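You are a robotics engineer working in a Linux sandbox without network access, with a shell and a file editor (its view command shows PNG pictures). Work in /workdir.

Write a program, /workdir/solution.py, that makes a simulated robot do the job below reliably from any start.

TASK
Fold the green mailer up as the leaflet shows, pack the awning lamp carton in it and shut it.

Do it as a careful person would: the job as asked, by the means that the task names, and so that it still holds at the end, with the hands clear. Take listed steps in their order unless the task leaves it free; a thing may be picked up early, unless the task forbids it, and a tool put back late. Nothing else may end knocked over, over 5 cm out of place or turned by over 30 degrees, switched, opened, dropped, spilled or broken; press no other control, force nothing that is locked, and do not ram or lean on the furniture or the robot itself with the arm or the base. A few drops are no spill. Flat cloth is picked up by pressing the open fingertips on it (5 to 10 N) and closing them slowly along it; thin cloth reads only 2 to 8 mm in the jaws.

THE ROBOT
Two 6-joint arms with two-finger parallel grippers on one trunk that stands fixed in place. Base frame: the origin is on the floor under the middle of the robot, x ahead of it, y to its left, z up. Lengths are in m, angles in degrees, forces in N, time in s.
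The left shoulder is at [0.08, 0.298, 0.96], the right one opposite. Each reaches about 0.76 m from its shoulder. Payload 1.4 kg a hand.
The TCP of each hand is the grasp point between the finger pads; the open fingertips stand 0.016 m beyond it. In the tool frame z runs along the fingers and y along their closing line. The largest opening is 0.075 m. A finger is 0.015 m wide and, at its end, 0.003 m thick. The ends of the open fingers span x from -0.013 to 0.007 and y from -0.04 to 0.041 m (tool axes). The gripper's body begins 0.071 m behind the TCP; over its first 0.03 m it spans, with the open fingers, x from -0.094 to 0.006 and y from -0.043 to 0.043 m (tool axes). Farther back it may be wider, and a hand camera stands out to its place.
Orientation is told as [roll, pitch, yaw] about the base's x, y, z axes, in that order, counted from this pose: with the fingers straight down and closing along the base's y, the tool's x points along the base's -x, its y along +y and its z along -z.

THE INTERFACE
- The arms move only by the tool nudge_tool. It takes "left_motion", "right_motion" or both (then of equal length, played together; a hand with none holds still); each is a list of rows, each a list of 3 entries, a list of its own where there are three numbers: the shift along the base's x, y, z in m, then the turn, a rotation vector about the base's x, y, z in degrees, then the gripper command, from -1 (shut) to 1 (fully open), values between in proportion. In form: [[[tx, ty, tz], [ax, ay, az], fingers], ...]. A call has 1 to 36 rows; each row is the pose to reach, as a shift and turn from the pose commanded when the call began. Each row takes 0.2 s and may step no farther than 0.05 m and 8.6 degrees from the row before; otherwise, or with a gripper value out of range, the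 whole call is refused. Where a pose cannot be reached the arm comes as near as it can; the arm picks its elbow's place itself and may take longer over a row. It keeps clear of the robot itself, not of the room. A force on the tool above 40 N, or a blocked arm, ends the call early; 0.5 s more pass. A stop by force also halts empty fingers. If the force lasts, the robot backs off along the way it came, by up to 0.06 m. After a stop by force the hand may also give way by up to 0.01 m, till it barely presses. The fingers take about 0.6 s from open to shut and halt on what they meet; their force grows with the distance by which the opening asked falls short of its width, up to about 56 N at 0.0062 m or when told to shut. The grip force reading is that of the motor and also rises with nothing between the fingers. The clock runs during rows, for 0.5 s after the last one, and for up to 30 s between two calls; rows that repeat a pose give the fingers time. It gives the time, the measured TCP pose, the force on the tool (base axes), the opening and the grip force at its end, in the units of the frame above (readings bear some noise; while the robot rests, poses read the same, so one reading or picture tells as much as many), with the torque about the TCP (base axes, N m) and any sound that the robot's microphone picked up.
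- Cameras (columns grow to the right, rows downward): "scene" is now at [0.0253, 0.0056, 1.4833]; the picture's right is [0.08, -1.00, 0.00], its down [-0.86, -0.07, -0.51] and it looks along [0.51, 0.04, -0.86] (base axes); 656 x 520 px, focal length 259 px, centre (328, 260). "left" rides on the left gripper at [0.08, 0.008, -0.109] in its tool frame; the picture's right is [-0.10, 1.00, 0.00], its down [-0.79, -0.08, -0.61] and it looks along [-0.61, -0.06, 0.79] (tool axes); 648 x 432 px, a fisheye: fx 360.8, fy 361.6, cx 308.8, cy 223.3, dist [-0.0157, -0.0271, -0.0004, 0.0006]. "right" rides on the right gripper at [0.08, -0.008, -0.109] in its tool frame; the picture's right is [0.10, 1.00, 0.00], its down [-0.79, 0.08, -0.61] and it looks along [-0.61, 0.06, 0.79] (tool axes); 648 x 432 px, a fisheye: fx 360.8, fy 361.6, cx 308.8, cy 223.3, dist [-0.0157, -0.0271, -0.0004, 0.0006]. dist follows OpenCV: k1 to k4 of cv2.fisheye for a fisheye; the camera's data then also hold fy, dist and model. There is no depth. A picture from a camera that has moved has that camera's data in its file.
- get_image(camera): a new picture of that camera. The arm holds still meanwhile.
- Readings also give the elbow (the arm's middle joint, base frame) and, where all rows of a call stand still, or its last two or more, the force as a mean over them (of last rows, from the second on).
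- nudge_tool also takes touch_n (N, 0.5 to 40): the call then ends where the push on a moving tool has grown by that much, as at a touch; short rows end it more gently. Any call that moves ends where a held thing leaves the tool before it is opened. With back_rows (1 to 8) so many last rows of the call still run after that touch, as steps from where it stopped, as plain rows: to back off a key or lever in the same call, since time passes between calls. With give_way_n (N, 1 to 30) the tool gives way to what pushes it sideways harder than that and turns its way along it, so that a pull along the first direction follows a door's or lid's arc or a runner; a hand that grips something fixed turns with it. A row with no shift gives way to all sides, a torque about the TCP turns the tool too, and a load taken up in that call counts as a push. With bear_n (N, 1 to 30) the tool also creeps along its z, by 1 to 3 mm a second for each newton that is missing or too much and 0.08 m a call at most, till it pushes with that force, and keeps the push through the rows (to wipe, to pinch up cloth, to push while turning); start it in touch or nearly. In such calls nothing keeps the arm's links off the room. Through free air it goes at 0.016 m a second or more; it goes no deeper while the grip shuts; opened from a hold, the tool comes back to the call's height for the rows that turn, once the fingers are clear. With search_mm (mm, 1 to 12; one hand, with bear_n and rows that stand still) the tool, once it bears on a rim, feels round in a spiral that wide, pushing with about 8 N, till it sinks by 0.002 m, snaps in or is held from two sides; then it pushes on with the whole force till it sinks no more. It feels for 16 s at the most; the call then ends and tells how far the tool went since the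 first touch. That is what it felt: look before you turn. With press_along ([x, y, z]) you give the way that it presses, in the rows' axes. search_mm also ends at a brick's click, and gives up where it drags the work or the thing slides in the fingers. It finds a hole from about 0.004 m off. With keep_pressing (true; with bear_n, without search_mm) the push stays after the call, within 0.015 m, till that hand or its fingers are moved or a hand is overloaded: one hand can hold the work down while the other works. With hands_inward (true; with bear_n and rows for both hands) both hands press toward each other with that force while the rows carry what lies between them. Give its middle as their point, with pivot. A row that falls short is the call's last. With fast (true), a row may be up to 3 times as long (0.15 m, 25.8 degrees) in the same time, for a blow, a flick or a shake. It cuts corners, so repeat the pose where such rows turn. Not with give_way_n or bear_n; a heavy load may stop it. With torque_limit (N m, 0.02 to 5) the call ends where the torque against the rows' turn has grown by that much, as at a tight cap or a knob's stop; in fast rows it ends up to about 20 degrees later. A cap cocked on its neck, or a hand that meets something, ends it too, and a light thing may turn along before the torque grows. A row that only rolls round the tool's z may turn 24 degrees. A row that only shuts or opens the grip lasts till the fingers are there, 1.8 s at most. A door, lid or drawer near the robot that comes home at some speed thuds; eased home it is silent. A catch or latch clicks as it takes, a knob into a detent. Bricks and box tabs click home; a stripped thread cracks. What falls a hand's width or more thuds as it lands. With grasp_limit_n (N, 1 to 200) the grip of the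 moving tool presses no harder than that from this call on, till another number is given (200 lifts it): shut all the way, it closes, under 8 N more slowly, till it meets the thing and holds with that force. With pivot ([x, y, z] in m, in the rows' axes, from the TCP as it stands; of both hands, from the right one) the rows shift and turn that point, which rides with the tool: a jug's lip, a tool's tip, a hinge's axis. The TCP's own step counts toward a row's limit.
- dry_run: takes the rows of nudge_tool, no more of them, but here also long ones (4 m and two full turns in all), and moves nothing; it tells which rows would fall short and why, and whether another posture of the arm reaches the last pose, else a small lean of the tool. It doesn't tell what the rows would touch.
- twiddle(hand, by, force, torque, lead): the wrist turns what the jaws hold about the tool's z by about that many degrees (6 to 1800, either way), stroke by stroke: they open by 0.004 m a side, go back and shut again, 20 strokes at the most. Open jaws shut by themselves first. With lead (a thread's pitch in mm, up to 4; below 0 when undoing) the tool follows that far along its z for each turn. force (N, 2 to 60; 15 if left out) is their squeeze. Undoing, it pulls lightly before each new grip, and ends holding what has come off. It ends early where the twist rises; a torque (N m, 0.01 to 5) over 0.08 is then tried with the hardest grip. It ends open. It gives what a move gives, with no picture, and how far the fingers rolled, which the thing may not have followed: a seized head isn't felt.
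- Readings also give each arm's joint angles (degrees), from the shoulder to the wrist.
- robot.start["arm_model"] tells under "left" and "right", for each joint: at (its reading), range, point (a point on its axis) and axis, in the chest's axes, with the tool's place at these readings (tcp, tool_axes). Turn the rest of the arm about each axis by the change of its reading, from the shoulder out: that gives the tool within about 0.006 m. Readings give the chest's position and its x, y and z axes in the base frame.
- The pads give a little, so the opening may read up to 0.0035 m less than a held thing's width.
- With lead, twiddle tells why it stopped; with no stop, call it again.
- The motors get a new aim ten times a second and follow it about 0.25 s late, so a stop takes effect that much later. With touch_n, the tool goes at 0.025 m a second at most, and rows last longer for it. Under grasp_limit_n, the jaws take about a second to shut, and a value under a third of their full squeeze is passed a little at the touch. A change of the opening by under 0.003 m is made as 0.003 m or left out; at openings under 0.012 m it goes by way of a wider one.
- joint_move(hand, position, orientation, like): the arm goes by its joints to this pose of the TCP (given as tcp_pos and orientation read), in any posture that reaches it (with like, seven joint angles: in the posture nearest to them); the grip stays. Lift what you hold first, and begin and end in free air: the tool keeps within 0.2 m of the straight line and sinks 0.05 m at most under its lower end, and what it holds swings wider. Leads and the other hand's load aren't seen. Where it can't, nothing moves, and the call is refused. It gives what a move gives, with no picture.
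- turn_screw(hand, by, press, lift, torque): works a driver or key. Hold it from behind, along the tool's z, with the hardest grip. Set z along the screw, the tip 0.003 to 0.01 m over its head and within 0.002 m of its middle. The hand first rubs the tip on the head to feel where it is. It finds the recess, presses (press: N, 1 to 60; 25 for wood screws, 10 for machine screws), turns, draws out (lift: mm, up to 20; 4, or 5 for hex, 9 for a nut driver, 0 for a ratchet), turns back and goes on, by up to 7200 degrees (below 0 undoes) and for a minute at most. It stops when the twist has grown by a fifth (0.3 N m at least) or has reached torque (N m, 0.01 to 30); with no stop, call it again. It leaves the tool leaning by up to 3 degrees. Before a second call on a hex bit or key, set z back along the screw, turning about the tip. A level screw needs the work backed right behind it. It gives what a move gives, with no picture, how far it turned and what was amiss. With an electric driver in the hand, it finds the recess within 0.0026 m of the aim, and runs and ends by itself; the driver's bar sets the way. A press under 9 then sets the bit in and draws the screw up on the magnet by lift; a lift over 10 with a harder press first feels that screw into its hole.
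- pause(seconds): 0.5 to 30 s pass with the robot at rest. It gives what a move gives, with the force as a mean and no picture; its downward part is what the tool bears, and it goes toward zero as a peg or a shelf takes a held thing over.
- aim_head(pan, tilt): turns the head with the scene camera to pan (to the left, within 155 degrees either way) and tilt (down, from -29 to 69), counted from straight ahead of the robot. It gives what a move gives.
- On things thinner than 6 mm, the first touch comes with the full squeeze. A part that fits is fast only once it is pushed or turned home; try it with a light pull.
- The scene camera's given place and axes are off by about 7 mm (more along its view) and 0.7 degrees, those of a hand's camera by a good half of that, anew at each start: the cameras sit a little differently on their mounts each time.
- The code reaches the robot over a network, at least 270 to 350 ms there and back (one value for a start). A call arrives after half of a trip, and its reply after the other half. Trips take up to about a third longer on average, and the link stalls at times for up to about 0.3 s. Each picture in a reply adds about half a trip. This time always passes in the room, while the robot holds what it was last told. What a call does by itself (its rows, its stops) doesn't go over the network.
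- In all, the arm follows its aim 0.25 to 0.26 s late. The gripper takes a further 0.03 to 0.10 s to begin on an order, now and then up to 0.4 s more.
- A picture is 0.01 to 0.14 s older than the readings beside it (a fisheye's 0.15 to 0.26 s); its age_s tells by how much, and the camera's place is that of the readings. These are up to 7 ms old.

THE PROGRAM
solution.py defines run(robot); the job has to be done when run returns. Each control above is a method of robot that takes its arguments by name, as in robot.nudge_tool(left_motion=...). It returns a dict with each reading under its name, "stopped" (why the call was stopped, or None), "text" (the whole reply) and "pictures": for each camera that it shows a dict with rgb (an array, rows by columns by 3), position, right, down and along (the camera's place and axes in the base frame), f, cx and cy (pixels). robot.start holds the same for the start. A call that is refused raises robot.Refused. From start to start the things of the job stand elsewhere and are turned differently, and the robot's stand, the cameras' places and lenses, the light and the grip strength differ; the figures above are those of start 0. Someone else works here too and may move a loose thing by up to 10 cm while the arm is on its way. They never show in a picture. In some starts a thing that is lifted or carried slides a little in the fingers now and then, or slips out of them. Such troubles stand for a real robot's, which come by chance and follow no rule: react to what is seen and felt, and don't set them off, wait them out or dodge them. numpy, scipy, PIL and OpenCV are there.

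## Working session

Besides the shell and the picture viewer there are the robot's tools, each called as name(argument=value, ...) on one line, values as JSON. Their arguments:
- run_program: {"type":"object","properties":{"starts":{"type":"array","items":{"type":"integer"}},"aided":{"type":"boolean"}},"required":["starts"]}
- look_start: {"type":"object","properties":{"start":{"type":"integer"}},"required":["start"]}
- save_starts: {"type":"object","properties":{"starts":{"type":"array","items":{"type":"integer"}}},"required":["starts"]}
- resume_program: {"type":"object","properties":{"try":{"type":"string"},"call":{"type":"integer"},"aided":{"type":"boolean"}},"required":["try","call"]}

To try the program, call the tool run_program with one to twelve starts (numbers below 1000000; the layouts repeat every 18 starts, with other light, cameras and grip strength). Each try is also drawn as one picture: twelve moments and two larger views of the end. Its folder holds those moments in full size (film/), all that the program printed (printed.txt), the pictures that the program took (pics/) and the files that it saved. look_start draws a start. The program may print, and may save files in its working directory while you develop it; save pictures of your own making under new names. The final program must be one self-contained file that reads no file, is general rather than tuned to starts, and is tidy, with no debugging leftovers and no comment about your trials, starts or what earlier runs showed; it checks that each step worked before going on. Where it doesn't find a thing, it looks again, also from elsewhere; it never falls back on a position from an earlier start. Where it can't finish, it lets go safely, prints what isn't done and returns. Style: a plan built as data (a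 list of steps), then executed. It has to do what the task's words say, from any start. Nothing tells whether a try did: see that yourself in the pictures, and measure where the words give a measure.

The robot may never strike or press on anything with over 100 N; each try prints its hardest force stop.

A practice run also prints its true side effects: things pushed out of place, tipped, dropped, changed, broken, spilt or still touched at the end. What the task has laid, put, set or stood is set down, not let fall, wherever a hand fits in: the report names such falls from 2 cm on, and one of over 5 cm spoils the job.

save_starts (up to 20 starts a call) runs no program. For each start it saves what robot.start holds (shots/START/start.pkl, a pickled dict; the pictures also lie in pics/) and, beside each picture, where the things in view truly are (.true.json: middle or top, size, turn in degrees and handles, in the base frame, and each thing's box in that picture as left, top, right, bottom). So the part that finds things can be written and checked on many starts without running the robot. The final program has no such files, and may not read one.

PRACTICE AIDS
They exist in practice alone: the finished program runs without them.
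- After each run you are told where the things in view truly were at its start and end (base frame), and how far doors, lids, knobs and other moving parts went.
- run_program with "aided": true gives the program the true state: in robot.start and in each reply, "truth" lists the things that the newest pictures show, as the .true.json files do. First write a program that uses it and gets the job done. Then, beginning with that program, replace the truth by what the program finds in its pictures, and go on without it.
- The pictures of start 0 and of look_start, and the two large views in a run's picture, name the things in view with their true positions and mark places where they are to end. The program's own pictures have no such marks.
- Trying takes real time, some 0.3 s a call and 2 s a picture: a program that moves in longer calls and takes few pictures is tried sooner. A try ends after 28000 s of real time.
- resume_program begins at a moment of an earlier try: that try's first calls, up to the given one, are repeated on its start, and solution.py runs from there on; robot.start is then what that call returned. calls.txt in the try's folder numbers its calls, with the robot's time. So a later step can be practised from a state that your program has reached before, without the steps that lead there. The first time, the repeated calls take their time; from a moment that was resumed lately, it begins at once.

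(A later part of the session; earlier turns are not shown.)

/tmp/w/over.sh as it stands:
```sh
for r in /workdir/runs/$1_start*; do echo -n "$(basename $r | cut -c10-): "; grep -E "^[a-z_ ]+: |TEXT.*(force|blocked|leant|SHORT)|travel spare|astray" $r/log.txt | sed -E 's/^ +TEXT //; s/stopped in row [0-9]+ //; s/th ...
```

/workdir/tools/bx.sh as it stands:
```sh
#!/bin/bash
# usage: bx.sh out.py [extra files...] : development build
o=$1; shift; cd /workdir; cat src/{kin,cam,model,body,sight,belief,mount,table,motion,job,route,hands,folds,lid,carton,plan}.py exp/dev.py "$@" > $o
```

```bash
cd /workdir; printf "RECOVERIES=3; LIMIT=1350; PICS=()\n" > /tmp/cfg.py; tools/bx.sh solution.py /tmp/cfg.py; python3 -m py_compile solution.py && rm -rf /tmp/w/src049 && cp -r src /tmp/w/src049
```

```text
(no output)
```

run_program(starts=[224,220,217,233,218,221,223,231,227,230,216,229], aided=true)

```text
start 224: the program ran to its end; ended at 481 s after 257 calls; force stops 0; side effects: none; picture: runs/049_start224/film.png
truly, at the start (base frame, m): green mailer middle [0.274, 0.272, 0.741], turned -112.0 degrees; awning lamp carton middle [0.669, -0.167, 0.756], turned 47.0 degrees; green mailer inside top [0.278, 0.27, 0.743], turned -112.0 degrees; green mailer right inner wall middle [0.196, 0.078, 0.741], turned to 0.0 degrees (shut 90.0, open 0.0); green mailer right back ear middle [0.313, 0.111, 0.741], turned to 0.0 degrees (shut 90.0, open 0.0); green mailer right wall top middle [0.209, 0.11, 0.741], turned to 0.0 degrees (shut 90.0, open 0.0); drill bit middle [0.415, -0.06, 0.743], turned -7.0 degrees; green mailer right outer wall middle [0.222, 0.142, 0.741], turned to 0.0 degrees (shut 90.0, open 0.0); green mailer right lid wing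 middle [0.411, 0.087, 0.741], turned to 0.0 degrees (shut 90.0, open 0.0); green mailer back wall middle [0.365, 0.235, 0.741], turned to -0.0 degrees (shut 90.0, open 0.0); green mailer front wall middle [0.183, 0.308, 0.741], turned to 0.0 degrees (shut 90.0, open 0.0); green mailer left outer wall middle [0.326, 0.402, 0.741], turned to 0.0 degrees (shut 90.0, open 0.0); green mailer left back ear middle [0.414, 0.361, 0.741], turned to 0.0 degrees (shut 90.0, open 0.0); green mailer right front ear middle [0.134, 0.183, 0.741], turned to -0.0 degrees (shut 90.0, open 0.0); green mailer lid middle [0.454, 0.199, 0.741], turned to -0.0 degrees (shut 90.0, open 0.0); green mailer left wall top middle [0.339, 0.434, 0.741], turned to 0.0 degrees (shut 90.0, open 0.0)
truly, at the end (base frame, m): green mailer middle [0.417, 0.252, 0.741], turned -89.0 degrees; awning lamp carton middle [0.669, -0.167, 0.756], turned 47.0 degrees; green mailer inside top [0.421, 0.252, 0.743], turned -89.0 degrees; green mailer left front ear middle [0.318, 0.385, 0.746], turned to 0.6 degrees (shut 90.0, open 0.0); green mailer left inner wall middle [0.413, 0.459, 0.753], turned to 19.3 degrees (shut 90.0, open 0.0); green mailer left wall top middle [0.413, 0.426, 0.742], turned to 1.1 degrees (shut 90.0, open 0.0); green mailer left outer wall middle [0.414, 0.392, 0.742], turned to 0.5 degrees (shut 90.0, open 0.0); green mailer front wall middle [0.319, 0.25, 0.746], turned to 8.8 degrees (shut 90.0, open 0.0); green mailer left back ear middle [0.492, 0.364, 0.782], turned to 77.5 degrees (shut 90.0, open 0.0); green mailer left lid wing middle [0.591, 0.375, 0.809], turned to 0.1 degrees (shut 90.0, open 0.0)
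truly, parts that move: green mailer right inner wall turns from 90 (shut) to 0 (open) degrees: 0 at the start, 0 to 37.9 on the way, 13.3 at the end; green mailer right back ear turns from 90 (shut) to 0 (open) degrees: 0 at the start, 0 to 171.4 on the way, 89.4 at the end; green mailer right wall top turns from 90 (shut) to 0 (open) degrees: 0 at the start, -0.2 to 4.3 on the way, -0.2 at the end; green mailer right outer wall turns from 90 (shut) to 0 (open) degrees: 0 at the start, -0.1 to 0.5 on the way, 0.2 at the end; green mailer right lid wing turns from 90 (shut) to 0 (open) degrees: 0 at the start, 0 to 0.1 on the way, 0.1 at the end; green mailer back wall turns from 90 (shut) to 0 (open) degrees: -0 at the start, -0.2 to 68 on the way, 31.4 at the end; green mailer front wall turns from 90 (shut) to 0 (open) degrees: 0 at the start, 0 to 18.8 on the way, 8.8 at the end; green mailer left outer wall turns from 90 (shut) to 0 (open) degrees: 0 at the start, 0 to 5.3 on the way, 0.5 at the end

start 220: the program ran to its end; ended at 1038 s after 457 calls; force stops 0; side effects: none; picture: runs/049_start220/film.png
truly, at the start (base frame, m): green mailer middle [0.422, 0.079, 0.741], turned -110.0 degrees; awning lamp carton middle [0.738, -0.245, 0.756], turned -81.0 degrees; green mailer inside top [0.426, 0.078, 0.743], turned -110.0 degrees; green mailer left front ear middle [0.376, 0.239, 0.741], turned to -0.0 degrees (shut 90.0, open 0.0); green mailer front wall middle [0.33, 0.112, 0.741], turned to 0.0 degrees (shut 90.0, open 0.0); green mailer left outer wall middle [0.469, 0.211, 0.741], turned to 0.0 degrees (shut 90.0, open 0.0); green mailer left wall top middle [0.481, 0.244, 0.741], turned to 0.0 degrees (shut 90.0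, open 0.0); green mailer left inner wall middle [0.492, 0.276, 0.741], turned to 0.0 degrees (shut 90.0, open 0.0); green mailer left back ear middle [0.559, 0.174, 0.741], turned to 0.0 degrees (shut 90.0, open 0.0); green mailer right front ear middle [0.286, -0.016, 0.741], turned to -0.0 degrees (shut 90.0, open 0.0); green mailer back wall middle [0.515, 0.046, 0.741], turned to -0.0 degrees (shut 90.0, open 0.0); green mailer right outer wall middle [0.376, -0.053, 0.741], turned to 0.0 degrees (shut 90.0, open 0.0); green mailer right wall top middle [0.364, -0.086, 0.741], turned to 0.0 degrees (shut 90.0, open 0.0); green mailer right back ear middle [0.468, -0.08, 0.741], turned to 0.0 degrees (shut 90.0, open 0.0); green mailer left lid wing middle [0.647, 0.127, 0.741], turned to 0.0 degrees (shut 90.0, open 0.0); green mailer right inner wall middle [0.352, -0.118, 0.741], turned to 0.0 degrees (shut 90.0, open 0.0)
truly, at the end (base frame, m): green mailer left wall top middle [0.397, 0.239, 0.804], turned to 93.8 degrees (shut 90.0, open 0.0); green mailer left outer wall middle [0.398, 0.242, 0.773], turned to 89.6 degrees (shut 90.0, open 0.0); green mailer left inner wall middle [0.395, 0.236, 0.773], turned to 85.5 degrees (shut 90.0, open 0.0); green mailer left lid wing middle [0.391, 0.227, 0.779], turned to 103.1 degrees (shut 90.0, open 0.0); green mailer front wall middle [0.292, 0.173, 0.773], turned to 89.4 degrees (shut 90.0, open 0.0); green mailer tuck flap middle [0.294, 0.171, 0.772], turned to 88.1 degrees (shut 90.0, open 0.0); green mailer lid middle [0.353, 0.144, 0.802], turned to 91.5 degrees (shut 90.0, open 0.0)
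truly, parts that move: green mailer left front ear turns from 90 (shut) to 0 (open) degrees: -0 at the start, -72.2 to 172 on the way, 89.6 at the end; green mailer front wall turns from 90 (shut) to 0 (open) degrees: 0 at the start, 0 to 159.2 on the way, 89.4 at the end; green mailer left outer wall turns from 90 (shut) to 0 (open) degrees: 0 at the start, 0 to 95.6 on the way, 89.6 at the end; green mailer left wall top turns from 90 (shut) to 0 (open) degrees: 0 at the start, -0.4 to 98 on the way, 93.8 at the end; green mailer left inner wall turns from 90 (shut) to 0 (open) degrees: 0 at the start, 0 to 104.1 on the way, 85.5 at the end; green mailer left back ear turns from 90 (shut) to 0 (open) degrees: 0 at the start, 0 to 172 on the way, 89.6 at the end; green mailer right front ear turns from 90 (shut) to 0 (open) degrees: -0 at the start, -72.2 to 172 on the way, 89.6 at the end; green mailer back wall turns from 90 (shut) to 0 (open) degrees: -0 at the start, -0.1 to 91.2 on the way, 90.6 at the end

start 217: the program ran to its end; ended at 1016 s after 438 calls; force stops 0; side effects: none; picture: runs/049_start217/film.png
truly, at the start (base frame, m): green mailer middle [0.399, -0.088, 0.741], turned -133.0 degrees; awning lamp carton middle [0.488, -0.597, 0.756], turned 157.0 degrees; green mailer inside top [0.402, -0.09, 0.743], turned -133.0 degrees; drill bit middle [0.322, -0.407, 0.743], turned -52.0 degrees; green mailer left front ear middle [0.419, 0.077, 0.741], turned to -0.0 degrees (shut 90.0, open 0.0); green mailer left inner wall middle [0.54, 0.066, 0.741], turned to 0.0 degrees (shut 90.0, open 0.0); green mailer left wall top middle [0.517, 0.041, 0.741], turned to 0.0 degrees (shut 90.0, open 0.0); green mailer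 right inner wall middle [0.257, -0.242, 0.741], turned to 0.0 degrees (shut 90.0, open 0.0); green mailer front wall middle [0.327, -0.021, 0.741], turned to 0.0 degrees (shut 90.0, open 0.0); green mailer left outer wall middle [0.493, 0.016, 0.741], turned to 0.0 degrees (shut 90.0, open 0.0); green mailer right lid wing middle [0.461, -0.309, 0.741], turned to 0.0 degrees (shut 90.0, open 0.0); green mailer right back ear middle [0.379, -0.252, 0.741], turned to 0.0 degrees (shut 90.0, open 0.0)
truly, at the end (base frame, m): drill bit middle [0.322, -0.407, 0.743], turned -52.0 degrees; green mailer right wall top middle [0.386, -0.254, 0.805], turned to 85.9 degrees (shut 90.0, open 0.0); green mailer right outer wall middle [0.388, -0.257, 0.773], turned to 89.6 degrees (shut 90.0, open 0.0); green mailer right inner wall middle [0.385, -0.25, 0.774], turned to 93.4 degrees (shut 90.0, open 0.0); green mailer right lid wing middle [0.384, -0.247, 0.779], turned to 89.1 degrees (shut 90.0, open 0.0); green mailer front wall middle [0.287, -0.179, 0.773], turned to 89.4 degrees (shut 90.0, open 0.0); green mailer tuck flap middle [0.29, -0.178, 0.772], turned to 88.1 degrees (shut 90.0, open 0.0); green mailer lid middle [0.35, -0.155, 0.802], turned to 91.4 degrees (shut 90.0, open 0.0)
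truly, parts that move: green mailer left front ear turns from 90 (shut) to 0 (open) degrees: -0 at the start, -68.2 to 172 on the way, 89.6 at the end; green mailer left inner wall turns from 90 (shut) to 0 (open) degrees: 0 at the start, 0 to 110.3 on the way, 98.6 at the end; green mailer left wall top turns from 90 (shut) to 0 (open) degrees: 0 at the start, -0.2 to 99.1 on the way, 80.7 at the end; green mailer right inner wall turns from 90 (shut) to 0 (open) degrees: 0 at the start, 0 to 108 on the way, 93.4 at the end; green mailer front wall turns from 90 (shut) to 0 (open) degrees: 0 at the start, 0 to 157.9 on the way, 89.4 at the end; green mailer left outer wall turns from 90 (shut) to 0 (open) degrees: 0 at the start, 0 to 94.2 on the way, 89.6 at the end; green mailer right lid wing turns from 90 (shut) to 0 (open) degrees: 0 at the start, 0 to 172 on the way, 89.1 at the end; green mailer right back ear turns from 90 (shut) to 0 (open) degrees: 0 at the start, 0 to 172 on the way, 89.6 at the end

start 233: the program ran to its end; ended at 1012 s after 441 calls; force stops 0; side effects: none; picture: runs/049_start233/film.png
truly, at the start (base frame, m): green mailer middle [0.394, 0.292, 0.741], turned -61.0 degrees; awning lamp carton middle [0.653, -0.022, 0.756], turned 143.0 degrees; green mailer inside top [0.398, 0.294, 0.743], turned -61.0 degrees; green mailer front wall middle [0.308, 0.245, 0.741], turned to 0.0 degrees (shut 90.0, open 0.0); green mailer left front ear middle [0.245, 0.364, 0.741], turned to -0.0 degrees (shut 90.0, open 0.0); green mailer left outer wall middle [0.327, 0.415, 0.741], turned to 0.0 degrees (shut 90.0, open 0.0); green mailer left wall top middle [0.311, 0.445, 0.741], turned to 0.0 degrees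 (shut 90.0, open 0.0); green mailer left inner wall middle [0.294, 0.475, 0.741], turned to 0.0 degrees (shut 90.0, open 0.0); green mailer right front ear middle [0.374, 0.127, 0.741], turned to -0.0 degrees (shut 90.0, open 0.0); green mailer back wall middle [0.481, 0.339, 0.741], turned to -0.0 degrees (shut 90.0, open 0.0); green mailer left back ear middle [0.415, 0.456, 0.741], turned to 0.0 degrees (shut 90.0, open 0.0); green mailer right outer wall middle [0.461, 0.169, 0.741], turned to 0.0 degrees (shut 90.0, open 0.0); green mailer right wall top middle [0.478, 0.138, 0.741], turned to 0.0 degrees (shut 90.0, open 0.0); green mailer right back ear middle [0.544, 0.22, 0.741], turned to 0.0 degrees (shut 90.0, open 0.0); green mailer right inner wall middle [0.494, 0.108, 0.741], turned to 0.0 degrees (shut 90.0, open 0.0); drill bit middle [0.515, -0.06, 0.743], turned -7.0 degrees
truly, at the end (base frame, m): green mailer left wall top middle [0.39, 0.24, 0.805], turned to 88.9 degrees (shut 90.0, open 0.0); green mailer left outer wall middle [0.392, 0.243, 0.773], turned to 89.6 degrees (shut 90.0, open 0.0); green mailer left inner wall middle [0.389, 0.237, 0.774], turned to 90.5 degrees (shut 90.0, open 0.0); green mailer left lid wing middle [0.385, 0.228, 0.779], turned to 103.0 degrees (shut 90.0, open 0.0); green mailer front wall middle [0.285, 0.173, 0.773], turned to 89.4 degrees (shut 90.0, open 0.0); green mailer tuck flap middle [0.288, 0.172, 0.772], turned to 88.0 degrees (shut 90.0, open 0.0); green mailer lid middle [0.347, 0.144, 0.802], turned to 91.5 degrees (shut 90.0, open 0.0)
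truly, parts that move: green mailer front wall turns from 90 (shut) to 0 (open) degrees: 0 at the start, 0 to 158.9 on the way, 89.4 at the end; green mailer left front ear turns from 90 (shut) to 0 (open) degrees: -0 at the start, -71.3 to 172 on the way, 89.6 at the end; green mailer left outer wall turns from 90 (shut) to 0 (open) degrees: 0 at the start, 0 to 94.6 on the way, 89.6 at the end; green mailer left wall top turns from 90 (shut) to 0 (open) degrees: 0 at the start, -2.7 to 98.8 on the way, 88.9 at the end; green mailer left inner wall turns from 90 (shut) to 0 (open) degrees: 0 at the start, 0 to 106.7 on the way, 90.5 at the end; green mailer right front ear turns from 90 (shut) to 0 (open) degrees: -0 at the start, -71.3 to 172 on the way, 89.6 at the end; green mailer back wall turns from 90 (shut) to 0 (open) degrees: -0 at the start, -0.2 to 91.2 on the way, 90.5 at the end; green mailer left back ear turns from 90 (shut) to 0 (open) degrees: 0 at the start, 0 to 172 on the way, 89.6 at the end

start 218: the program ran to its end; ended at 1058 s after 475 calls; force stops 0; side effects: none; picture: runs/049_start218/film.png
truly, at the start (base frame, m): green mailer middle [0.342, 0.139, 0.741], turned -78.0 degrees; awning lamp carton middle [0.614, -0.012, 0.756], turned 179.0 degrees; green mailer inside top [0.346, 0.139, 0.743], turned -78.0 degrees; green mailer left outer wall middle [0.314, 0.276, 0.741], turned to 0.0 degrees (shut 90.0, open 0.0); green mailer left wall top middle [0.308, 0.31, 0.741], turned to 0.0 degrees (shut 90.0, open 0.0); green mailer left front ear middle [0.221, 0.251, 0.741], turned to -0.0 degrees (shut 90.0, open 0.0); green mailer left inner wall middle [0.301, 0.344, 0.741], turned to 0.0 degrees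 (shut 90.0, open 0.0); green mailer left back ear middle [0.41, 0.29, 0.741], turned to 0.0 degrees (shut 90.0, open 0.0); green mailer front wall middle [0.247, 0.119, 0.741], turned to 0.0 degrees (shut 90.0, open 0.0); green mailer back wall middle [0.439, 0.158, 0.741], turned to -0.0 degrees (shut 90.0, open 0.0); green mailer left lid wing middle [0.51, 0.296, 0.741], turned to 0.0 degrees (shut 90.0, open 0.0); green mailer lid middle [0.533, 0.177, 0.741], turned to -0.0 degrees (shut 90.0, open 0.0); green mailer right outer wall middle [0.37, 0.001, 0.741], turned to 0.0 degrees (shut 90.0, open 0.0); green mailer right front ear middle [0.274, -0.013, 0.741], turned to -0.0 degrees (shut 90.0, open 0.0); green mailer right back ear middle [0.464, 0.026, 0.741], turned to 0.0 degrees (shut 90.0, open 0.0); green mailer right wall top middle [0.377, -0.033, 0.741], turned to 0.0 degrees (shut 90.0, open 0.0)
truly, at the end (base frame, m): green mailer left wall top middle [0.392, 0.239, 0.804], turned to 93.4 degrees (shut 90.0, open 0.0); green mailer left outer wall middle [0.393, 0.242, 0.773], turned to 89.6 degrees (shut 90.0, open 0.0); green mailer left inner wall middle [0.39, 0.235, 0.773], turned to 85.9 degrees (shut 90.0, open 0.0); green mailer left lid wing middle [0.387, 0.226, 0.779], turned to 103.0 degrees (shut 90.0, open 0.0); green mailer front wall middle [0.289, 0.169, 0.773], turned to 89.4 degrees (shut 90.0, open 0.0); green mailer tuck flap middle [0.292, 0.167, 0.772], turned to 88.1 degrees (shut 90.0, open 0.0); green mailer lid middle [0.351, 0.142, 0.802], turned to 91.5 degrees (shut 90.0, open 0.0)
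truly, parts that move: green mailer left outer wall turns from 90 (shut) to 0 (open) degrees: 0 at the start, -0.1 to 94.9 on the way, 89.6 at the end; green mailer left wall top turns from 90 (shut) to 0 (open) degrees: 0 at the start, -1.5 to 98 on the way, 93.4 at the end; green mailer left front ear turns from 90 (shut) to 0 (open) degrees: -0 at the start, -37.9 to 172 on the way, 89.6 at the end; green mailer left inner wall turns from 90 (shut) to 0 (open) degrees: 0 at the start, 0 to 108.5 on the way, 85.9 at the end; green mailer left back ear turns from 90 (shut) to 0 (open) degrees: 0 at the start, 0 to 172 on the way, 89.6 at the end; green mailer front wall turns from 90 (shut) to 0 (open) degrees: 0 at the start, 0 to 149.2 on the way, 89.4 at the end; green mailer back wall turns from 90 (shut) to 0 (open) degrees: -0 at the start, -0.5 to 91.2 on the way, 90.6 at the end; green mailer left lid wing turns from 90 (shut) to 0 (open) degrees: 0 at the start, 0 to 172 on the way, 103 at the end

start 221: the program ran to its end; ended at 1002 s after 444 calls; force stops 0; side effects: none; picture: runs/049_start221/film.png
truly, at the start (base frame, m): green mailer middle [0.271, 0.166, 0.741], turned -77.0 degrees; awning lamp carton middle [0.522, -0.092, 0.756], turned 15.0 degrees; green mailer inside top [0.275, 0.167, 0.743], turned -77.0 degrees; green mailer left back ear middle [0.335, 0.319, 0.741], turned to 0.0 degrees (shut 90.0, open 0.0); green mailer back wall middle [0.366, 0.188, 0.741], turned to -0.0 degrees (shut 90.0, open 0.0); green mailer left lid wing middle [0.435, 0.327, 0.741], turned to 0.0 degrees (shut 90.0, open 0.0); green mailer left outer wall middle [0.239, 0.303, 0.741], turned to 0.0 degrees (shut 90.0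, open 0.0); green mailer lid middle [0.46, 0.21, 0.741], turned to -0.0 degrees (shut 90.0, open 0.0); green mailer left wall top middle [0.232, 0.337, 0.741], turned to 0.0 degrees (shut 90.0, open 0.0); green mailer left inner wall middle [0.224, 0.37, 0.741], turned to 0.0 degrees (shut 90.0, open 0.0); green mailer left front ear middle [0.146, 0.276, 0.741], turned to -0.0 degrees (shut 90.0, open 0.0); green mailer tuck flap middle [0.551, 0.23, 0.741], turned to -0.0 degrees (shut 90.0, open 0.0); green mailer front wall middle [0.175, 0.144, 0.741], turned to 0.0 degrees (shut 90.0, open 0.0); green mailer right back ear middle [0.395, 0.056, 0.741], turned to 0.0 degrees (shut 90.0, open 0.0); green mailer right lid wing middle [0.489, 0.092, 0.741], turned to 0.0 degrees (shut 90.0, open 0.0); green mailer right outer wall middle [0.302, 0.03, 0.741], turned to 0.0 degrees (shut 90.0, open 0.0)
truly, at the end (base frame, m): green mailer left wall top middle [0.392, 0.257, 0.804], turned to 93.8 degrees (shut 90.0, open 0.0); green mailer left outer wall middle [0.393, 0.26, 0.773], turned to 89.6 degrees (shut 90.0, open 0.0); green mailer left inner wall middle [0.391, 0.253, 0.773], turned to 85.5 degrees (shut 90.0, open 0.0); green mailer left lid wing middle [0.388, 0.244, 0.779], turned to 103.0 degrees (shut 90.0, open 0.0); green mailer front wall middle [0.292, 0.182, 0.773], turned to 89.4 degrees (shut 90.0, open 0.0); green mailer lid middle [0.356, 0.158, 0.802], turned to 91.5 degrees (shut 90.0, open 0.0); drill bit middle [0.415, -0.16, 0.743], turned -7.0 degrees
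truly, parts that move: green mailer left back ear turns from 90 (shut) to 0 (open) degrees: 0 at the start, 0 to 172 on the way, 89.6 at the end; green mailer back wall turns from 90 (shut) to 0 (open) degrees: -0 at the start, -0.5 to 91.2 on the way, 90.6 at the end; green mailer left lid wing turns from 90 (shut) to 0 (open) degrees: 0 at the start, 0 to 172 on the way, 103 at the end; green mailer left outer wall turns from 90 (shut) to 0 (open) degrees: 0 at the start, 0 to 95.9 on the way, 89.6 at the end; green mailer lid turns from 90 (shut) to 0 (open) degrees: -0 at the start, -22.2 to 91.5 on the way, 91.5 at the end; green mailer left wall top turns from 90 (shut) to 0 (open) degrees: 0 at the start, -0.4 to 98.7 on the way, 93.8 at the end; green mailer left inner wall turns from 90 (shut) to 0 (open) degrees: 0 at the start, 0 to 107.4 on the way, 85.5 at the end; green mailer left front ear turns from 90 (shut) to 0 (open) degrees: -0 at the start, -33.6 to 172 on the way, 89.6 at the end

start 223: the program ran to its end; ended at 1045 s after 456 calls; force stops 0; side effects: none; picture: runs/049_start223/film.png
truly, at the start (base frame, m): green mailer middle [0.347, 0.2, 0.741], turned -88.0 degrees; awning lamp carton middle [0.774, -0.127, 0.756], turned -43.0 degrees; green mailer inside top [0.351, 0.2, 0.743], turned -88.0 degrees; green mailer front wall middle [0.249, 0.196, 0.741], turned to 0.0 degrees (shut 90.0, open 0.0); green mailer back wall middle [0.445, 0.204, 0.741], turned to -0.0 degrees (shut 90.0, open 0.0); green mailer left outer wall middle [0.341, 0.34, 0.741], turned to 0.0 degrees (shut 90.0, open 0.0); green mailer left front ear middle [0.245, 0.33, 0.741], turned to -0.0 degrees (shut 90.0, open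 0.0); green mailer right outer wall middle [0.353, 0.06, 0.741], turned to 0.0 degrees (shut 90.0, open 0.0); green mailer left wall top middle [0.34, 0.375, 0.741], turned to 0.0 degrees (shut 90.0, open 0.0); green mailer left back ear middle [0.438, 0.339, 0.741], turned to 0.0 degrees (shut 90.0, open 0.0); green mailer right front ear middle [0.256, 0.061, 0.741], turned to -0.0 degrees (shut 90.0, open 0.0); green mailer right back ear middle [0.449, 0.069, 0.741], turned to 0.0 degrees (shut 90.0, open 0.0); green mailer left inner wall middle [0.338, 0.409, 0.741], turned to 0.0 degrees (shut 90.0, open 0.0); green mailer right wall top middle [0.355, 0.025, 0.741], turned to 0.0 degrees (shut 90.0, open 0.0); green mailer lid middle [0.541, 0.208, 0.741], turned to -0.0 degrees (shut 90.0, open 0.0); green mailer right inner wall middle [0.356, -0.009, 0.741], turned to 0.0 degrees (shut 90.0, open 0.0)
truly, at the end (base frame, m): green mailer left wall top middle [0.393, 0.243, 0.805], turned to 89.1 degrees (shut 90.0, open 0.0); green mailer left outer wall middle [0.394, 0.246, 0.773], turned to 89.6 degrees (shut 90.0, open 0.0); green mailer left inner wall middle [0.392, 0.239, 0.774], turned to 90.3 degrees (shut 90.0, open 0.0); green mailer left lid wing middle [0.388, 0.23, 0.779], turned to 103.1 degrees (shut 90.0, open 0.0); green mailer front wall middle [0.293, 0.168, 0.773], turned to 89.4 degrees (shut 90.0, open 0.0); green mailer lid middle [0.357, 0.144, 0.802], turned to 91.5 degrees (shut 90.0, open 0.0)
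truly, parts that move: green mailer front wall turns from 90 (shut) to 0 (open) degrees: 0 at the start, 0 to 148.5 on the way, 89.4 at the end; green mailer back wall turns from 90 (shut) to 0 (open) degrees: -0 at the start, -0.5 to 91.2 on the way, 90.6 at the end; green mailer left outer wall turns from 90 (shut) to 0 (open) degrees: 0 at the start, 0 to 95.1 on the way, 89.6 at the end; green mailer left front ear turns from 90 (shut) to 0 (open) degrees: -0 at the start, -34.6 to 172 on the way, 89.6 at the end; green mailer right outer wall turns from 90 (shut) to 0 (open) degrees: 0 at the start, 0 to 93.7 on the way, 89.6 at the end; green mailer left wall top turns from 90 (shut) to 0 (open) degrees: 0 at the start, -0.2 to 98.5 on the way, 89.1 at the end; green mailer left back ear turns from 90 (shut) to 0 (open) degrees: 0 at the start, 0 to 171.3 on the way, 89.6 at the end; green mailer right front ear turns from 90 (shut) to 0 (open) degrees: -0 at the start, -34.6 to 172 on the way, 89.6 at the end

start 231: the program ran to its end; ended at 1111 s after 497 calls; force stops 0; side effects: none; picture: runs/049_start231/film.png
truly, at the start (base frame, m): green mailer middle [0.406, 0.091, 0.741], turned -52.0 degrees; awning lamp carton middle [0.728, -0.151, 0.756], turned 116.0 degrees; green mailer inside top [0.409, 0.093, 0.743], turned -52.0 degrees; green mailer left outer wall middle [0.32, 0.201, 0.741], turned to 0.0 degrees (shut 90.0, open 0.0); green mailer left front ear middle [0.247, 0.138, 0.741], turned to -0.0 degrees (shut 90.0, open 0.0); green mailer left wall top middle [0.299, 0.229, 0.741], turned to 0.0 degrees (shut 90.0, open 0.0); green mailer left inner wall middle [0.278, 0.256, 0.741], turned to 0.0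 degrees (shut 90.0, open 0.0); green mailer front wall middle [0.329, 0.031, 0.741], turned to 0.0 degrees (shut 90.0, open 0.0); green mailer left back ear middle [0.4, 0.256, 0.741], turned to 0.0 degrees (shut 90.0, open 0.0); green mailer back wall middle [0.483, 0.151, 0.741], turned to -0.0 degrees (shut 90.0, open 0.0); green mailer left lid wing middle [0.487, 0.306, 0.741], turned to 0.0 degrees (shut 90.0, open 0.0); green mailer right front ear middle [0.412, -0.075, 0.741], turned to -0.0 degrees (shut 90.0, open 0.0); green mailer right outer wall middle [0.492, -0.02, 0.741], turned to 0.0 degrees (shut 90.0, open 0.0); green mailer lid middle [0.56, 0.21, 0.741], turned to -0.0 degrees (shut 90.0, open 0.0); green mailer right back ear middle [0.565, 0.043, 0.741], turned to 0.0 degrees (shut 90.0, open 0.0); green mailer right wall top middle [0.513, -0.048, 0.741], turned to 0.0 degrees (shut 90.0, open 0.0)
truly, at the end (base frame, m): green mailer left wall top middle [0.416, 0.237, 0.804], turned to 90.5 degrees (shut 90.0, open 0.0); green mailer left outer wall middle [0.417, 0.24, 0.773], turned to 89.6 degrees (shut 90.0, open 0.0); green mailer left inner wall middle [0.415, 0.234, 0.773], turned to 88.9 degrees (shut 90.0, open 0.0); green mailer left lid wing middle [0.411, 0.224, 0.779], turned to 102.9 degrees (shut 90.0, open 0.0); green mailer front wall middle [0.315, 0.165, 0.773], turned to 89.4 degrees (shut 90.0, open 0.0); green mailer lid middle [0.378, 0.139, 0.802], turned to 91.5 degrees (shut 90.0, open 0.0)
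truly, parts that move: green mailer left outer wall turns from 90 (shut) to 0 (open) degrees: 0 at the start, 0 to 94.7 on the way, 89.6 at the end; green mailer left front ear turns from 90 (shut) to 0 (open) degrees: -0 at the start, -34.7 to 172 on the way, 89.6 at the end; green mailer left wall top turns from 90 (shut) to 0 (open) degrees: 0 at the start, -0.3 to 98.3 on the way, 90.5 at the end; green mailer left inner wall turns from 90 (shut) to 0 (open) degrees: 0 at the start, 0 to 111 on the way, 88.9 at the end; green mailer front wall turns from 90 (shut) to 0 (open) degrees: 0 at the start, 0 to 148.5 on the way, 89.4 at the end; green mailer left back ear turns from 90 (shut) to 0 (open) degrees: 0 at the start, 0 to 170.4 on the way, 89.6 at the end; green mailer back wall turns from 90 (shut) to 0 (open) degrees: -0 at the start, -0 to 91.2 on the way, 90.6 at the end; green mailer left lid wing turns from 90 (shut) to 0 (open) degrees: 0 at the start, 0 to 172 on the way, 102.9 at the end

start 227: the program ran to its end; ended at 28 s after 14 calls; force stops 0; side effects: none; picture: runs/049_start227/film.png
truly, at the start (base frame, m): green mailer middle [0.288, 0.057, 0.741], turned -103.0 degrees; awning lamp carton middle [0.482, -0.115, 0.759], turned -83.0 degrees; green mailer inside top [0.291, 0.057, 0.743], turned -103.0 degrees; green mailer left outer wall middle [0.319, 0.194, 0.742], turned to -0.0 degrees (shut 90.0, open 0.0); green mailer left wall top middle [0.327, 0.228, 0.742], turned to -0.0 degrees (shut 90.0, open 0.0); green mailer left front ear middle [0.224, 0.211, 0.742], turned to -0.0 degrees (shut 90.0, open 0.0); green mailer left back ear middle [0.412, 0.167, 0.741], turned to 0.0 degrees (shut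 90.0, open 0.0); green mailer front wall middle [0.192, 0.08, 0.742], turned to 0.0 degrees (shut 90.0, open 0.0); green mailer left inner wall middle [0.335, 0.261, 0.742], turned to -0.0 degrees (shut 90.0, open 0.0); green mailer back wall middle [0.383, 0.035, 0.741], turned to -0.0 degrees (shut 90.0, open 0.0); green mailer left lid wing middle [0.506, 0.131, 0.741], turned to 0.0 degrees (shut 90.0, open 0.0); green mailer lid middle [0.477, 0.014, 0.741], turned to -0.0 degrees (shut 90.0, open 0.0); green mailer right outer wall middle [0.256, -0.079, 0.741], turned to 0.0 degrees (shut 90.0, open 0.0); green mailer right front ear middle [0.163, -0.052, 0.741], turned to 0.0 degrees (shut 90.0, open 0.0); green mailer right back ear middle [0.351, -0.096, 0.741], turned to 0.0 degrees (shut 90.0, open 0.0); green mailer right wall top middle [0.248, -0.113, 0.741], turned to -0.0 degrees (shut 90.0, open 0.0)
truly, at the end (base frame, m): green mailer middle [0.288, 0.057, 0.741], turned -103.0 degrees; awning lamp carton middle [0.482, -0.115, 0.759], turned -83.0 degrees; green mailer inside top [0.291, 0.057, 0.743], turned -103.0 degrees; green mailer left inner wall middle [0.335, 0.261, 0.742], turned to -0.0 degrees (shut 90.0, open 0.0); green mailer left wall top middle [0.327, 0.228, 0.742], turned to -0.0 degrees (shut 90.0, open 0.0); green mailer left front ear middle [0.224, 0.211, 0.742], turned to -0.0 degrees (shut 90.0, open 0.0)
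truly, parts that move: green mailer left outer wall turns from 90 (shut) to 0 (open) degrees: -0 at the start, -0 to -0 on the way, -0 at the end; green mailer left wall top turns from 90 (shut) to 0 (open) degrees: -0 at the start, -0 to -0 on the way, -0 at the end; green mailer left front ear turns from 90 (shut) to 0 (open) degrees: -0 at the start, -0 to -0 on the way, -0 at the end; green mailer left back ear turns from 90 (shut) to 0 (open) degrees: 0 at the start, 0 to 0 on the way, 0 at the end; green mailer front wall turns from 90 (shut) to 0 (open) degrees: 0 at the start, 0 to 0 on the way, 0 at the end; green mailer left inner wall turns from 90 (shut) to 0 (open) degrees: -0 at the start, -0 to -0 on the way, -0 at the end; green mailer back wall turns from 90 (shut) to 0 (open) degrees: -0 at the start, -0 to -0 on the way, -0 at the end; green mailer left lid wing turns from 90 (shut) to 0 (open) degrees: 0 at the start, 0 to 0 on the way, 0 at the end

start 230: the program ran to its end; ended at 967 s after 438 calls; force stops 0; side effects: none; picture: runs/049_start230/film.png
truly, at the start (base frame, m): green mailer middle [0.248, 0.164, 0.741], turned -89.0 degrees; awning lamp carton middle [0.602, -0.141, 0.756], turned 173.0 degrees; green mailer inside top [0.252, 0.164, 0.743], turned -89.0 degrees; green mailer left back ear middle [0.343, 0.3, 0.741], turned to 0.0 degrees (shut 90.0, open 0.0); green mailer left outer wall middle [0.246, 0.304, 0.741], turned to 0.0 degrees (shut 90.0, open 0.0); green mailer left wall top middle [0.246, 0.339, 0.741], turned to 0.0 degrees (shut 90.0, open 0.0); green mailer back wall middle [0.346, 0.166, 0.741], turned to -0.0 degrees (shut 90.0, open 0.0); green mailer left lid wing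 middle [0.442, 0.287, 0.741], turned to 0.0 degrees (shut 90.0, open 0.0); green mailer left inner wall middle [0.245, 0.374, 0.741], turned to 0.0 degrees (shut 90.0, open 0.0); green mailer lid middle [0.442, 0.167, 0.741], turned to -0.0 degrees (shut 90.0, open 0.0); green mailer left front ear middle [0.15, 0.298, 0.741], turned to -0.0 degrees (shut 90.0, open 0.0); green mailer front wall middle [0.15, 0.163, 0.741], turned to 0.0 degrees (shut 90.0, open 0.0); green mailer tuck flap middle [0.535, 0.168, 0.741], turned to -0.0 degrees (shut 90.0, open 0.0); green mailer right back ear middle [0.346, 0.031, 0.741], turned to 0.0 degrees (shut 90.0, open 0.0); green mailer right lid wing middle [0.446, 0.046, 0.741], turned to 0.0 degrees (shut 90.0, open 0.0); green mailer right outer wall middle [0.25, 0.024, 0.741], turned to 0.0 degrees (shut 90.0, open 0.0)
truly, at the end (base frame, m): green mailer left wall top middle [0.373, 0.248, 0.804], turned to 93.6 degrees (shut 90.0, open 0.0); green mailer left outer wall middle [0.374, 0.251, 0.773], turned to 89.6 degrees (shut 90.0, open 0.0); green mailer left inner wall middle [0.372, 0.245, 0.773], turned to 85.7 degrees (shut 90.0, open 0.0); green mailer left lid wing middle [0.369, 0.235, 0.779], turned to 103.0 degrees (shut 90.0, open 0.0); green mailer front wall middle [0.275, 0.171, 0.773], turned to 89.4 degrees (shut 90.0, open 0.0); green mailer lid middle [0.339, 0.148, 0.802], turned to 91.5 degrees (shut 90.0, open 0.0)
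truly, parts that move: green mailer left back ear turns from 90 (shut) to 0 (open) degrees: 0 at the start, 0 to 172 on the way, 89.6 at the end; green mailer left outer wall turns from 90 (shut) to 0 (open) degrees: 0 at the start, -0.1 to 94.2 on the way, 89.6 at the end; green mailer left wall top turns from 90 (shut) to 0 (open) degrees: 0 at the start, -2.8 to 98.7 on the way, 93.6 at the end; green mailer back wall turns from 90 (shut) to 0 (open) degrees: -0 at the start, -0.5 to 91.2 on the way, 90.6 at the end; green mailer left lid wing turns from 90 (shut) to 0 (open) degrees: 0 at the start, 0 to 172 on the way, 103 at the end; green mailer left inner wall turns from 90 (shut) to 0 (open) degrees: 0 at the start, 0 to 109.4 on the way, 85.7 at the end; green mailer lid turns from 90 (shut) to 0 (open) degrees: -0 at the start, -20.7 to 91.5 on the way, 91.5 at the end; green mailer left front ear turns from 90 (shut) to 0 (open) degrees: -0 at the start, -39.3 to 172 on the way, 89.6 at the end

start 216: the program ran to its end; ended at 1087 s after 476 calls; force stops 0; side effects: none; picture: runs/049_start216/film.png
truly, at the start (base frame, m): green mailer middle [0.394, 0.272, 0.741], turned -82.0 degrees; awning lamp carton middle [0.582, -0.269, 0.756], turned -59.0 degrees; green mailer inside top [0.397, 0.273, 0.743], turned -82.0 degrees; green mailer front wall middle [0.297, 0.259, 0.741], turned to 0.0 degrees (shut 90.0, open 0.0); green mailer right front ear middle [0.316, 0.125, 0.741], turned to -0.0 degrees (shut 90.0, open 0.0); green mailer right outer wall middle [0.413, 0.134, 0.741], turned to 0.0 degrees (shut 90.0, open 0.0); green mailer right wall top middle [0.418, 0.099, 0.741], turned to 0.0 degrees (shut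 90.0, open 0.0); green mailer left front ear middle [0.279, 0.393, 0.741], turned to -0.0 degrees (shut 90.0, open 0.0); green mailer back wall middle [0.491, 0.286, 0.741], turned to -0.0 degrees (shut 90.0, open 0.0); green mailer right inner wall middle [0.422, 0.065, 0.741], turned to 0.0 degrees (shut 90.0, open 0.0); green mailer left outer wall middle [0.374, 0.411, 0.741], turned to 0.0 degrees (shut 90.0, open 0.0); green mailer right back ear middle [0.508, 0.152, 0.741], turned to 0.0 degrees (shut 90.0, open 0.0); green mailer left wall top middle [0.37, 0.446, 0.741], turned to 0.0 degrees (shut 90.0, open 0.0); green mailer left back ear middle [0.471, 0.419, 0.741], turned to 0.0 degrees (shut 90.0, open 0.0); green mailer left inner wall middle [0.365, 0.48, 0.741], turned to 0.0 degrees (shut 90.0, open 0.0); green mailer lid middle [0.586, 0.299, 0.741], turned to -0.0 degrees (shut 90.0, open 0.0)
truly, at the end (base frame, m): green mailer left wall top middle [0.37, 0.265, 0.804], turned to 94.0 degrees (shut 90.0, open 0.0); green mailer left outer wall middle [0.371, 0.269, 0.773], turned to 89.6 degrees (shut 90.0, open 0.0); green mailer left inner wall middle [0.369, 0.262, 0.773], turned to 85.4 degrees (shut 90.0, open 0.0); green mailer left lid wing middle [0.366, 0.252, 0.779], turned to 103.0 degrees (shut 90.0, open 0.0); green mailer front wall middle [0.275, 0.184, 0.773], turned to 89.4 degrees (shut 90.0, open 0.0); green mailer lid middle [0.34, 0.164, 0.802], turned to 91.5 degrees (shut 90.0, open 0.0)
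truly, parts that move: green mailer front wall turns from 90 (shut) to 0 (open) degrees: 0 at the start, 0 to 150 on the way, 89.4 at the end; green mailer right front ear turns from 90 (shut) to 0 (open) degrees: -0 at the start, -41.1 to 172 on the way, 89.6 at the end; green mailer right outer wall turns from 90 (shut) to 0 (open) degrees: 0 at the start, -0.1 to 92.2 on the way, 89.6 at the end; green mailer right wall top turns from 90 (shut) to 0 (open) degrees: 0 at the start, -0.4 to 99 on the way, 85.6 at the end; green mailer left front ear turns from 90 (shut) to 0 (open) degrees: -0 at the start, -41.1 to 172 on the way, 89.6 at the end; green mailer back wall turns from 90 (shut) to 0 (open) degrees: -0 at the start, -0.1 to 91.2 on the way, 90.6 at the end; green mailer right inner wall turns from 90 (shut) to 0 (open) degrees: 0 at the start, 0 to 110.2 on the way, 93.7 at the end; green mailer left outer wall turns from 90 (shut) to 0 (open) degrees: 0 at the start, 0 to 96.6 on the way, 89.6 at the end

start 229: the program ran to its end; ended at 1011 s after 449 calls; force stops 0; side effects: none; picture: runs/049_start229/film.png
truly, at the start (base frame, m): green mailer middle [0.307, 0.184, 0.741], turned -85.0 degrees; awning lamp carton middle [0.704, -0.133, 0.756], turned 59.0 degrees; green mailer inside top [0.311, 0.184, 0.743], turned -85.0 degrees; green mailer back wall middle [0.405, 0.192, 0.741], turned to -0.0 degrees (shut 90.0, open 0.0); green mailer left outer wall middle [0.295, 0.323, 0.741], turned to 0.0 degrees (shut 90.0, open 0.0); green mailer left back ear middle [0.392, 0.326, 0.741], turned to 0.0 degrees (shut 90.0, open 0.0); green mailer front wall middle [0.21, 0.175, 0.741], turned to 0.0 degrees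 (shut 90.0, open 0.0); green mailer left wall top middle [0.292, 0.358, 0.741], turned to 0.0 degrees (shut 90.0, open 0.0); green mailer lid middle [0.501, 0.201, 0.741], turned to -0.0 degrees (shut 90.0, open 0.0); green mailer right outer wall middle [0.319, 0.044, 0.741], turned to 0.0 degrees (shut 90.0, open 0.0); green mailer left front ear middle [0.199, 0.31, 0.741], turned to -0.0 degrees (shut 90.0, open 0.0); green mailer right back ear middle [0.415, 0.058, 0.741], turned to 0.0 degrees (shut 90.0, open 0.0); green mailer left inner wall middle [0.289, 0.392, 0.741], turned to 0.0 degrees (shut 90.0, open 0.0); green mailer left lid wing middle [0.492, 0.321, 0.741], turned to 0.0 degrees (shut 90.0, open 0.0); green mailer right wall top middle [0.322, 0.01, 0.741], turned to 0.0 degrees (shut 90.0, open 0.0); green mailer right front ear middle [0.223, 0.041, 0.741], turned to -0.0 degrees (shut 90.0, open 0.0)
truly, at the end (base frame, m): green mailer left wall top middle [0.394, 0.257, 0.804], turned to 93.2 degrees (shut 90.0, open 0.0); green mailer left outer wall middle [0.395, 0.261, 0.773], turned to 89.6 degrees (shut 90.0, open 0.0); green mailer left inner wall middle [0.393, 0.254, 0.773], turned to 86.1 degrees (shut 90.0, open 0.0); green mailer left lid wing middle [0.39, 0.245, 0.779], turned to 103.0 degrees (shut 90.0, open 0.0); green mailer front wall middle [0.297, 0.18, 0.773], turned to 89.4 degrees (shut 90.0, open 0.0); green mailer tuck flap middle [0.3, 0.179, 0.772], turned to 88.0 degrees (shut 90.0, open 0.0); green mailer lid middle [0.361, 0.158, 0.802], turned to 91.5 degrees (shut 90.0, open 0.0)
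truly, parts that move: green mailer back wall turns from 90 (shut) to 0 (open) degrees: -0 at the start, -0.5 to 91.2 on the way, 90.5 at the end; green mailer left outer wall turns from 90 (shut) to 0 (open) degrees: 0 at the start, -0.1 to 95.7 on the way, 89.6 at the end; green mailer left back ear turns from 90 (shut) to 0 (open) degrees: 0 at the start, 0 to 169.3 on the way, 89.6 at the end; green mailer front wall turns from 90 (shut) to 0 (open) degrees: 0 at the start, 0 to 150.3 on the way, 89.4 at the end; green mailer left wall top turns from 90 (shut) to 0 (open) degrees: 0 at the start, -1.5 to 98 on the way, 93.2 at the end; green mailer lid turns from 90 (shut) to 0 (open) degrees: -0 at the start, -21.7 to 91.5 on the way, 91.5 at the end; green mailer right outer wall turns from 90 (shut) to 0 (open) degrees: 0 at the start, 0 to 93.8 on the way, 89.6 at the end; green mailer left front ear turns from 90 (shut) to 0 (open) degrees: -0 at the start, -42.2 to 172 on the way, 89.6 at the end
```

```bash
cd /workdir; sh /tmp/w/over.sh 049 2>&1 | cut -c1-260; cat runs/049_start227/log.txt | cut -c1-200
```

```text
216: raise front wall: raise_front has not worked; R: raise_front r;real 5128 cpu 92 
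217:  R: pack r;real 4896 cpu 72 
218: carry: right hand was stopped;carry: jaws are empty;carry: jaws are empty;set_aside: carton has slipped from jaws; R: set_aside r;pry l right inner;real 4909 cpu 83 
220: pack: something has been moved; R: pack r;real 4956 cpu 82 
221: 179 left hand SHORT: row 3 (row 3: joint 4 at its end (1 is at shoulder); s;drag: left hand was stopped; R: real 4861 cpu 76 
223:  R: pack r;real 4940 cpu 86 
224: 189 (right hand): arm was blocked (hand on something outside);raise front wall: raise_front has not worked;214 left hand SHORT: row 9 (row 9: arm would meet other arm; short by 0.008;215 left hand SHORT: row 1 (row 1: arm would meet other arm; short by 0.
227:  R: real 65 cpu 7 
229:  R: pack r;real 4964 cpu 79 
230: 144 left hand SHORT: row 34 (row 34: arm would meet robot's body; short by ;145 left hand SHORT: row 1 (row 1: arm would meet robot's body; short by 0.; R: real 4781 cpu 82 
231: shut lid: close_lid has not worked;travel spare goal -0.008; R: pack r;close_lid l;real 5251 cpu 86 
233:  R: real 4965 cpu 77 
Given up: the mailer or the carton is not to be seen
END LO=-0 front=0 LI=-0 back=-0 LW=0 lid=-0 RO=0 RI=-0 carton [124,228,19] 20 28s
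real 65 cpu 7
```

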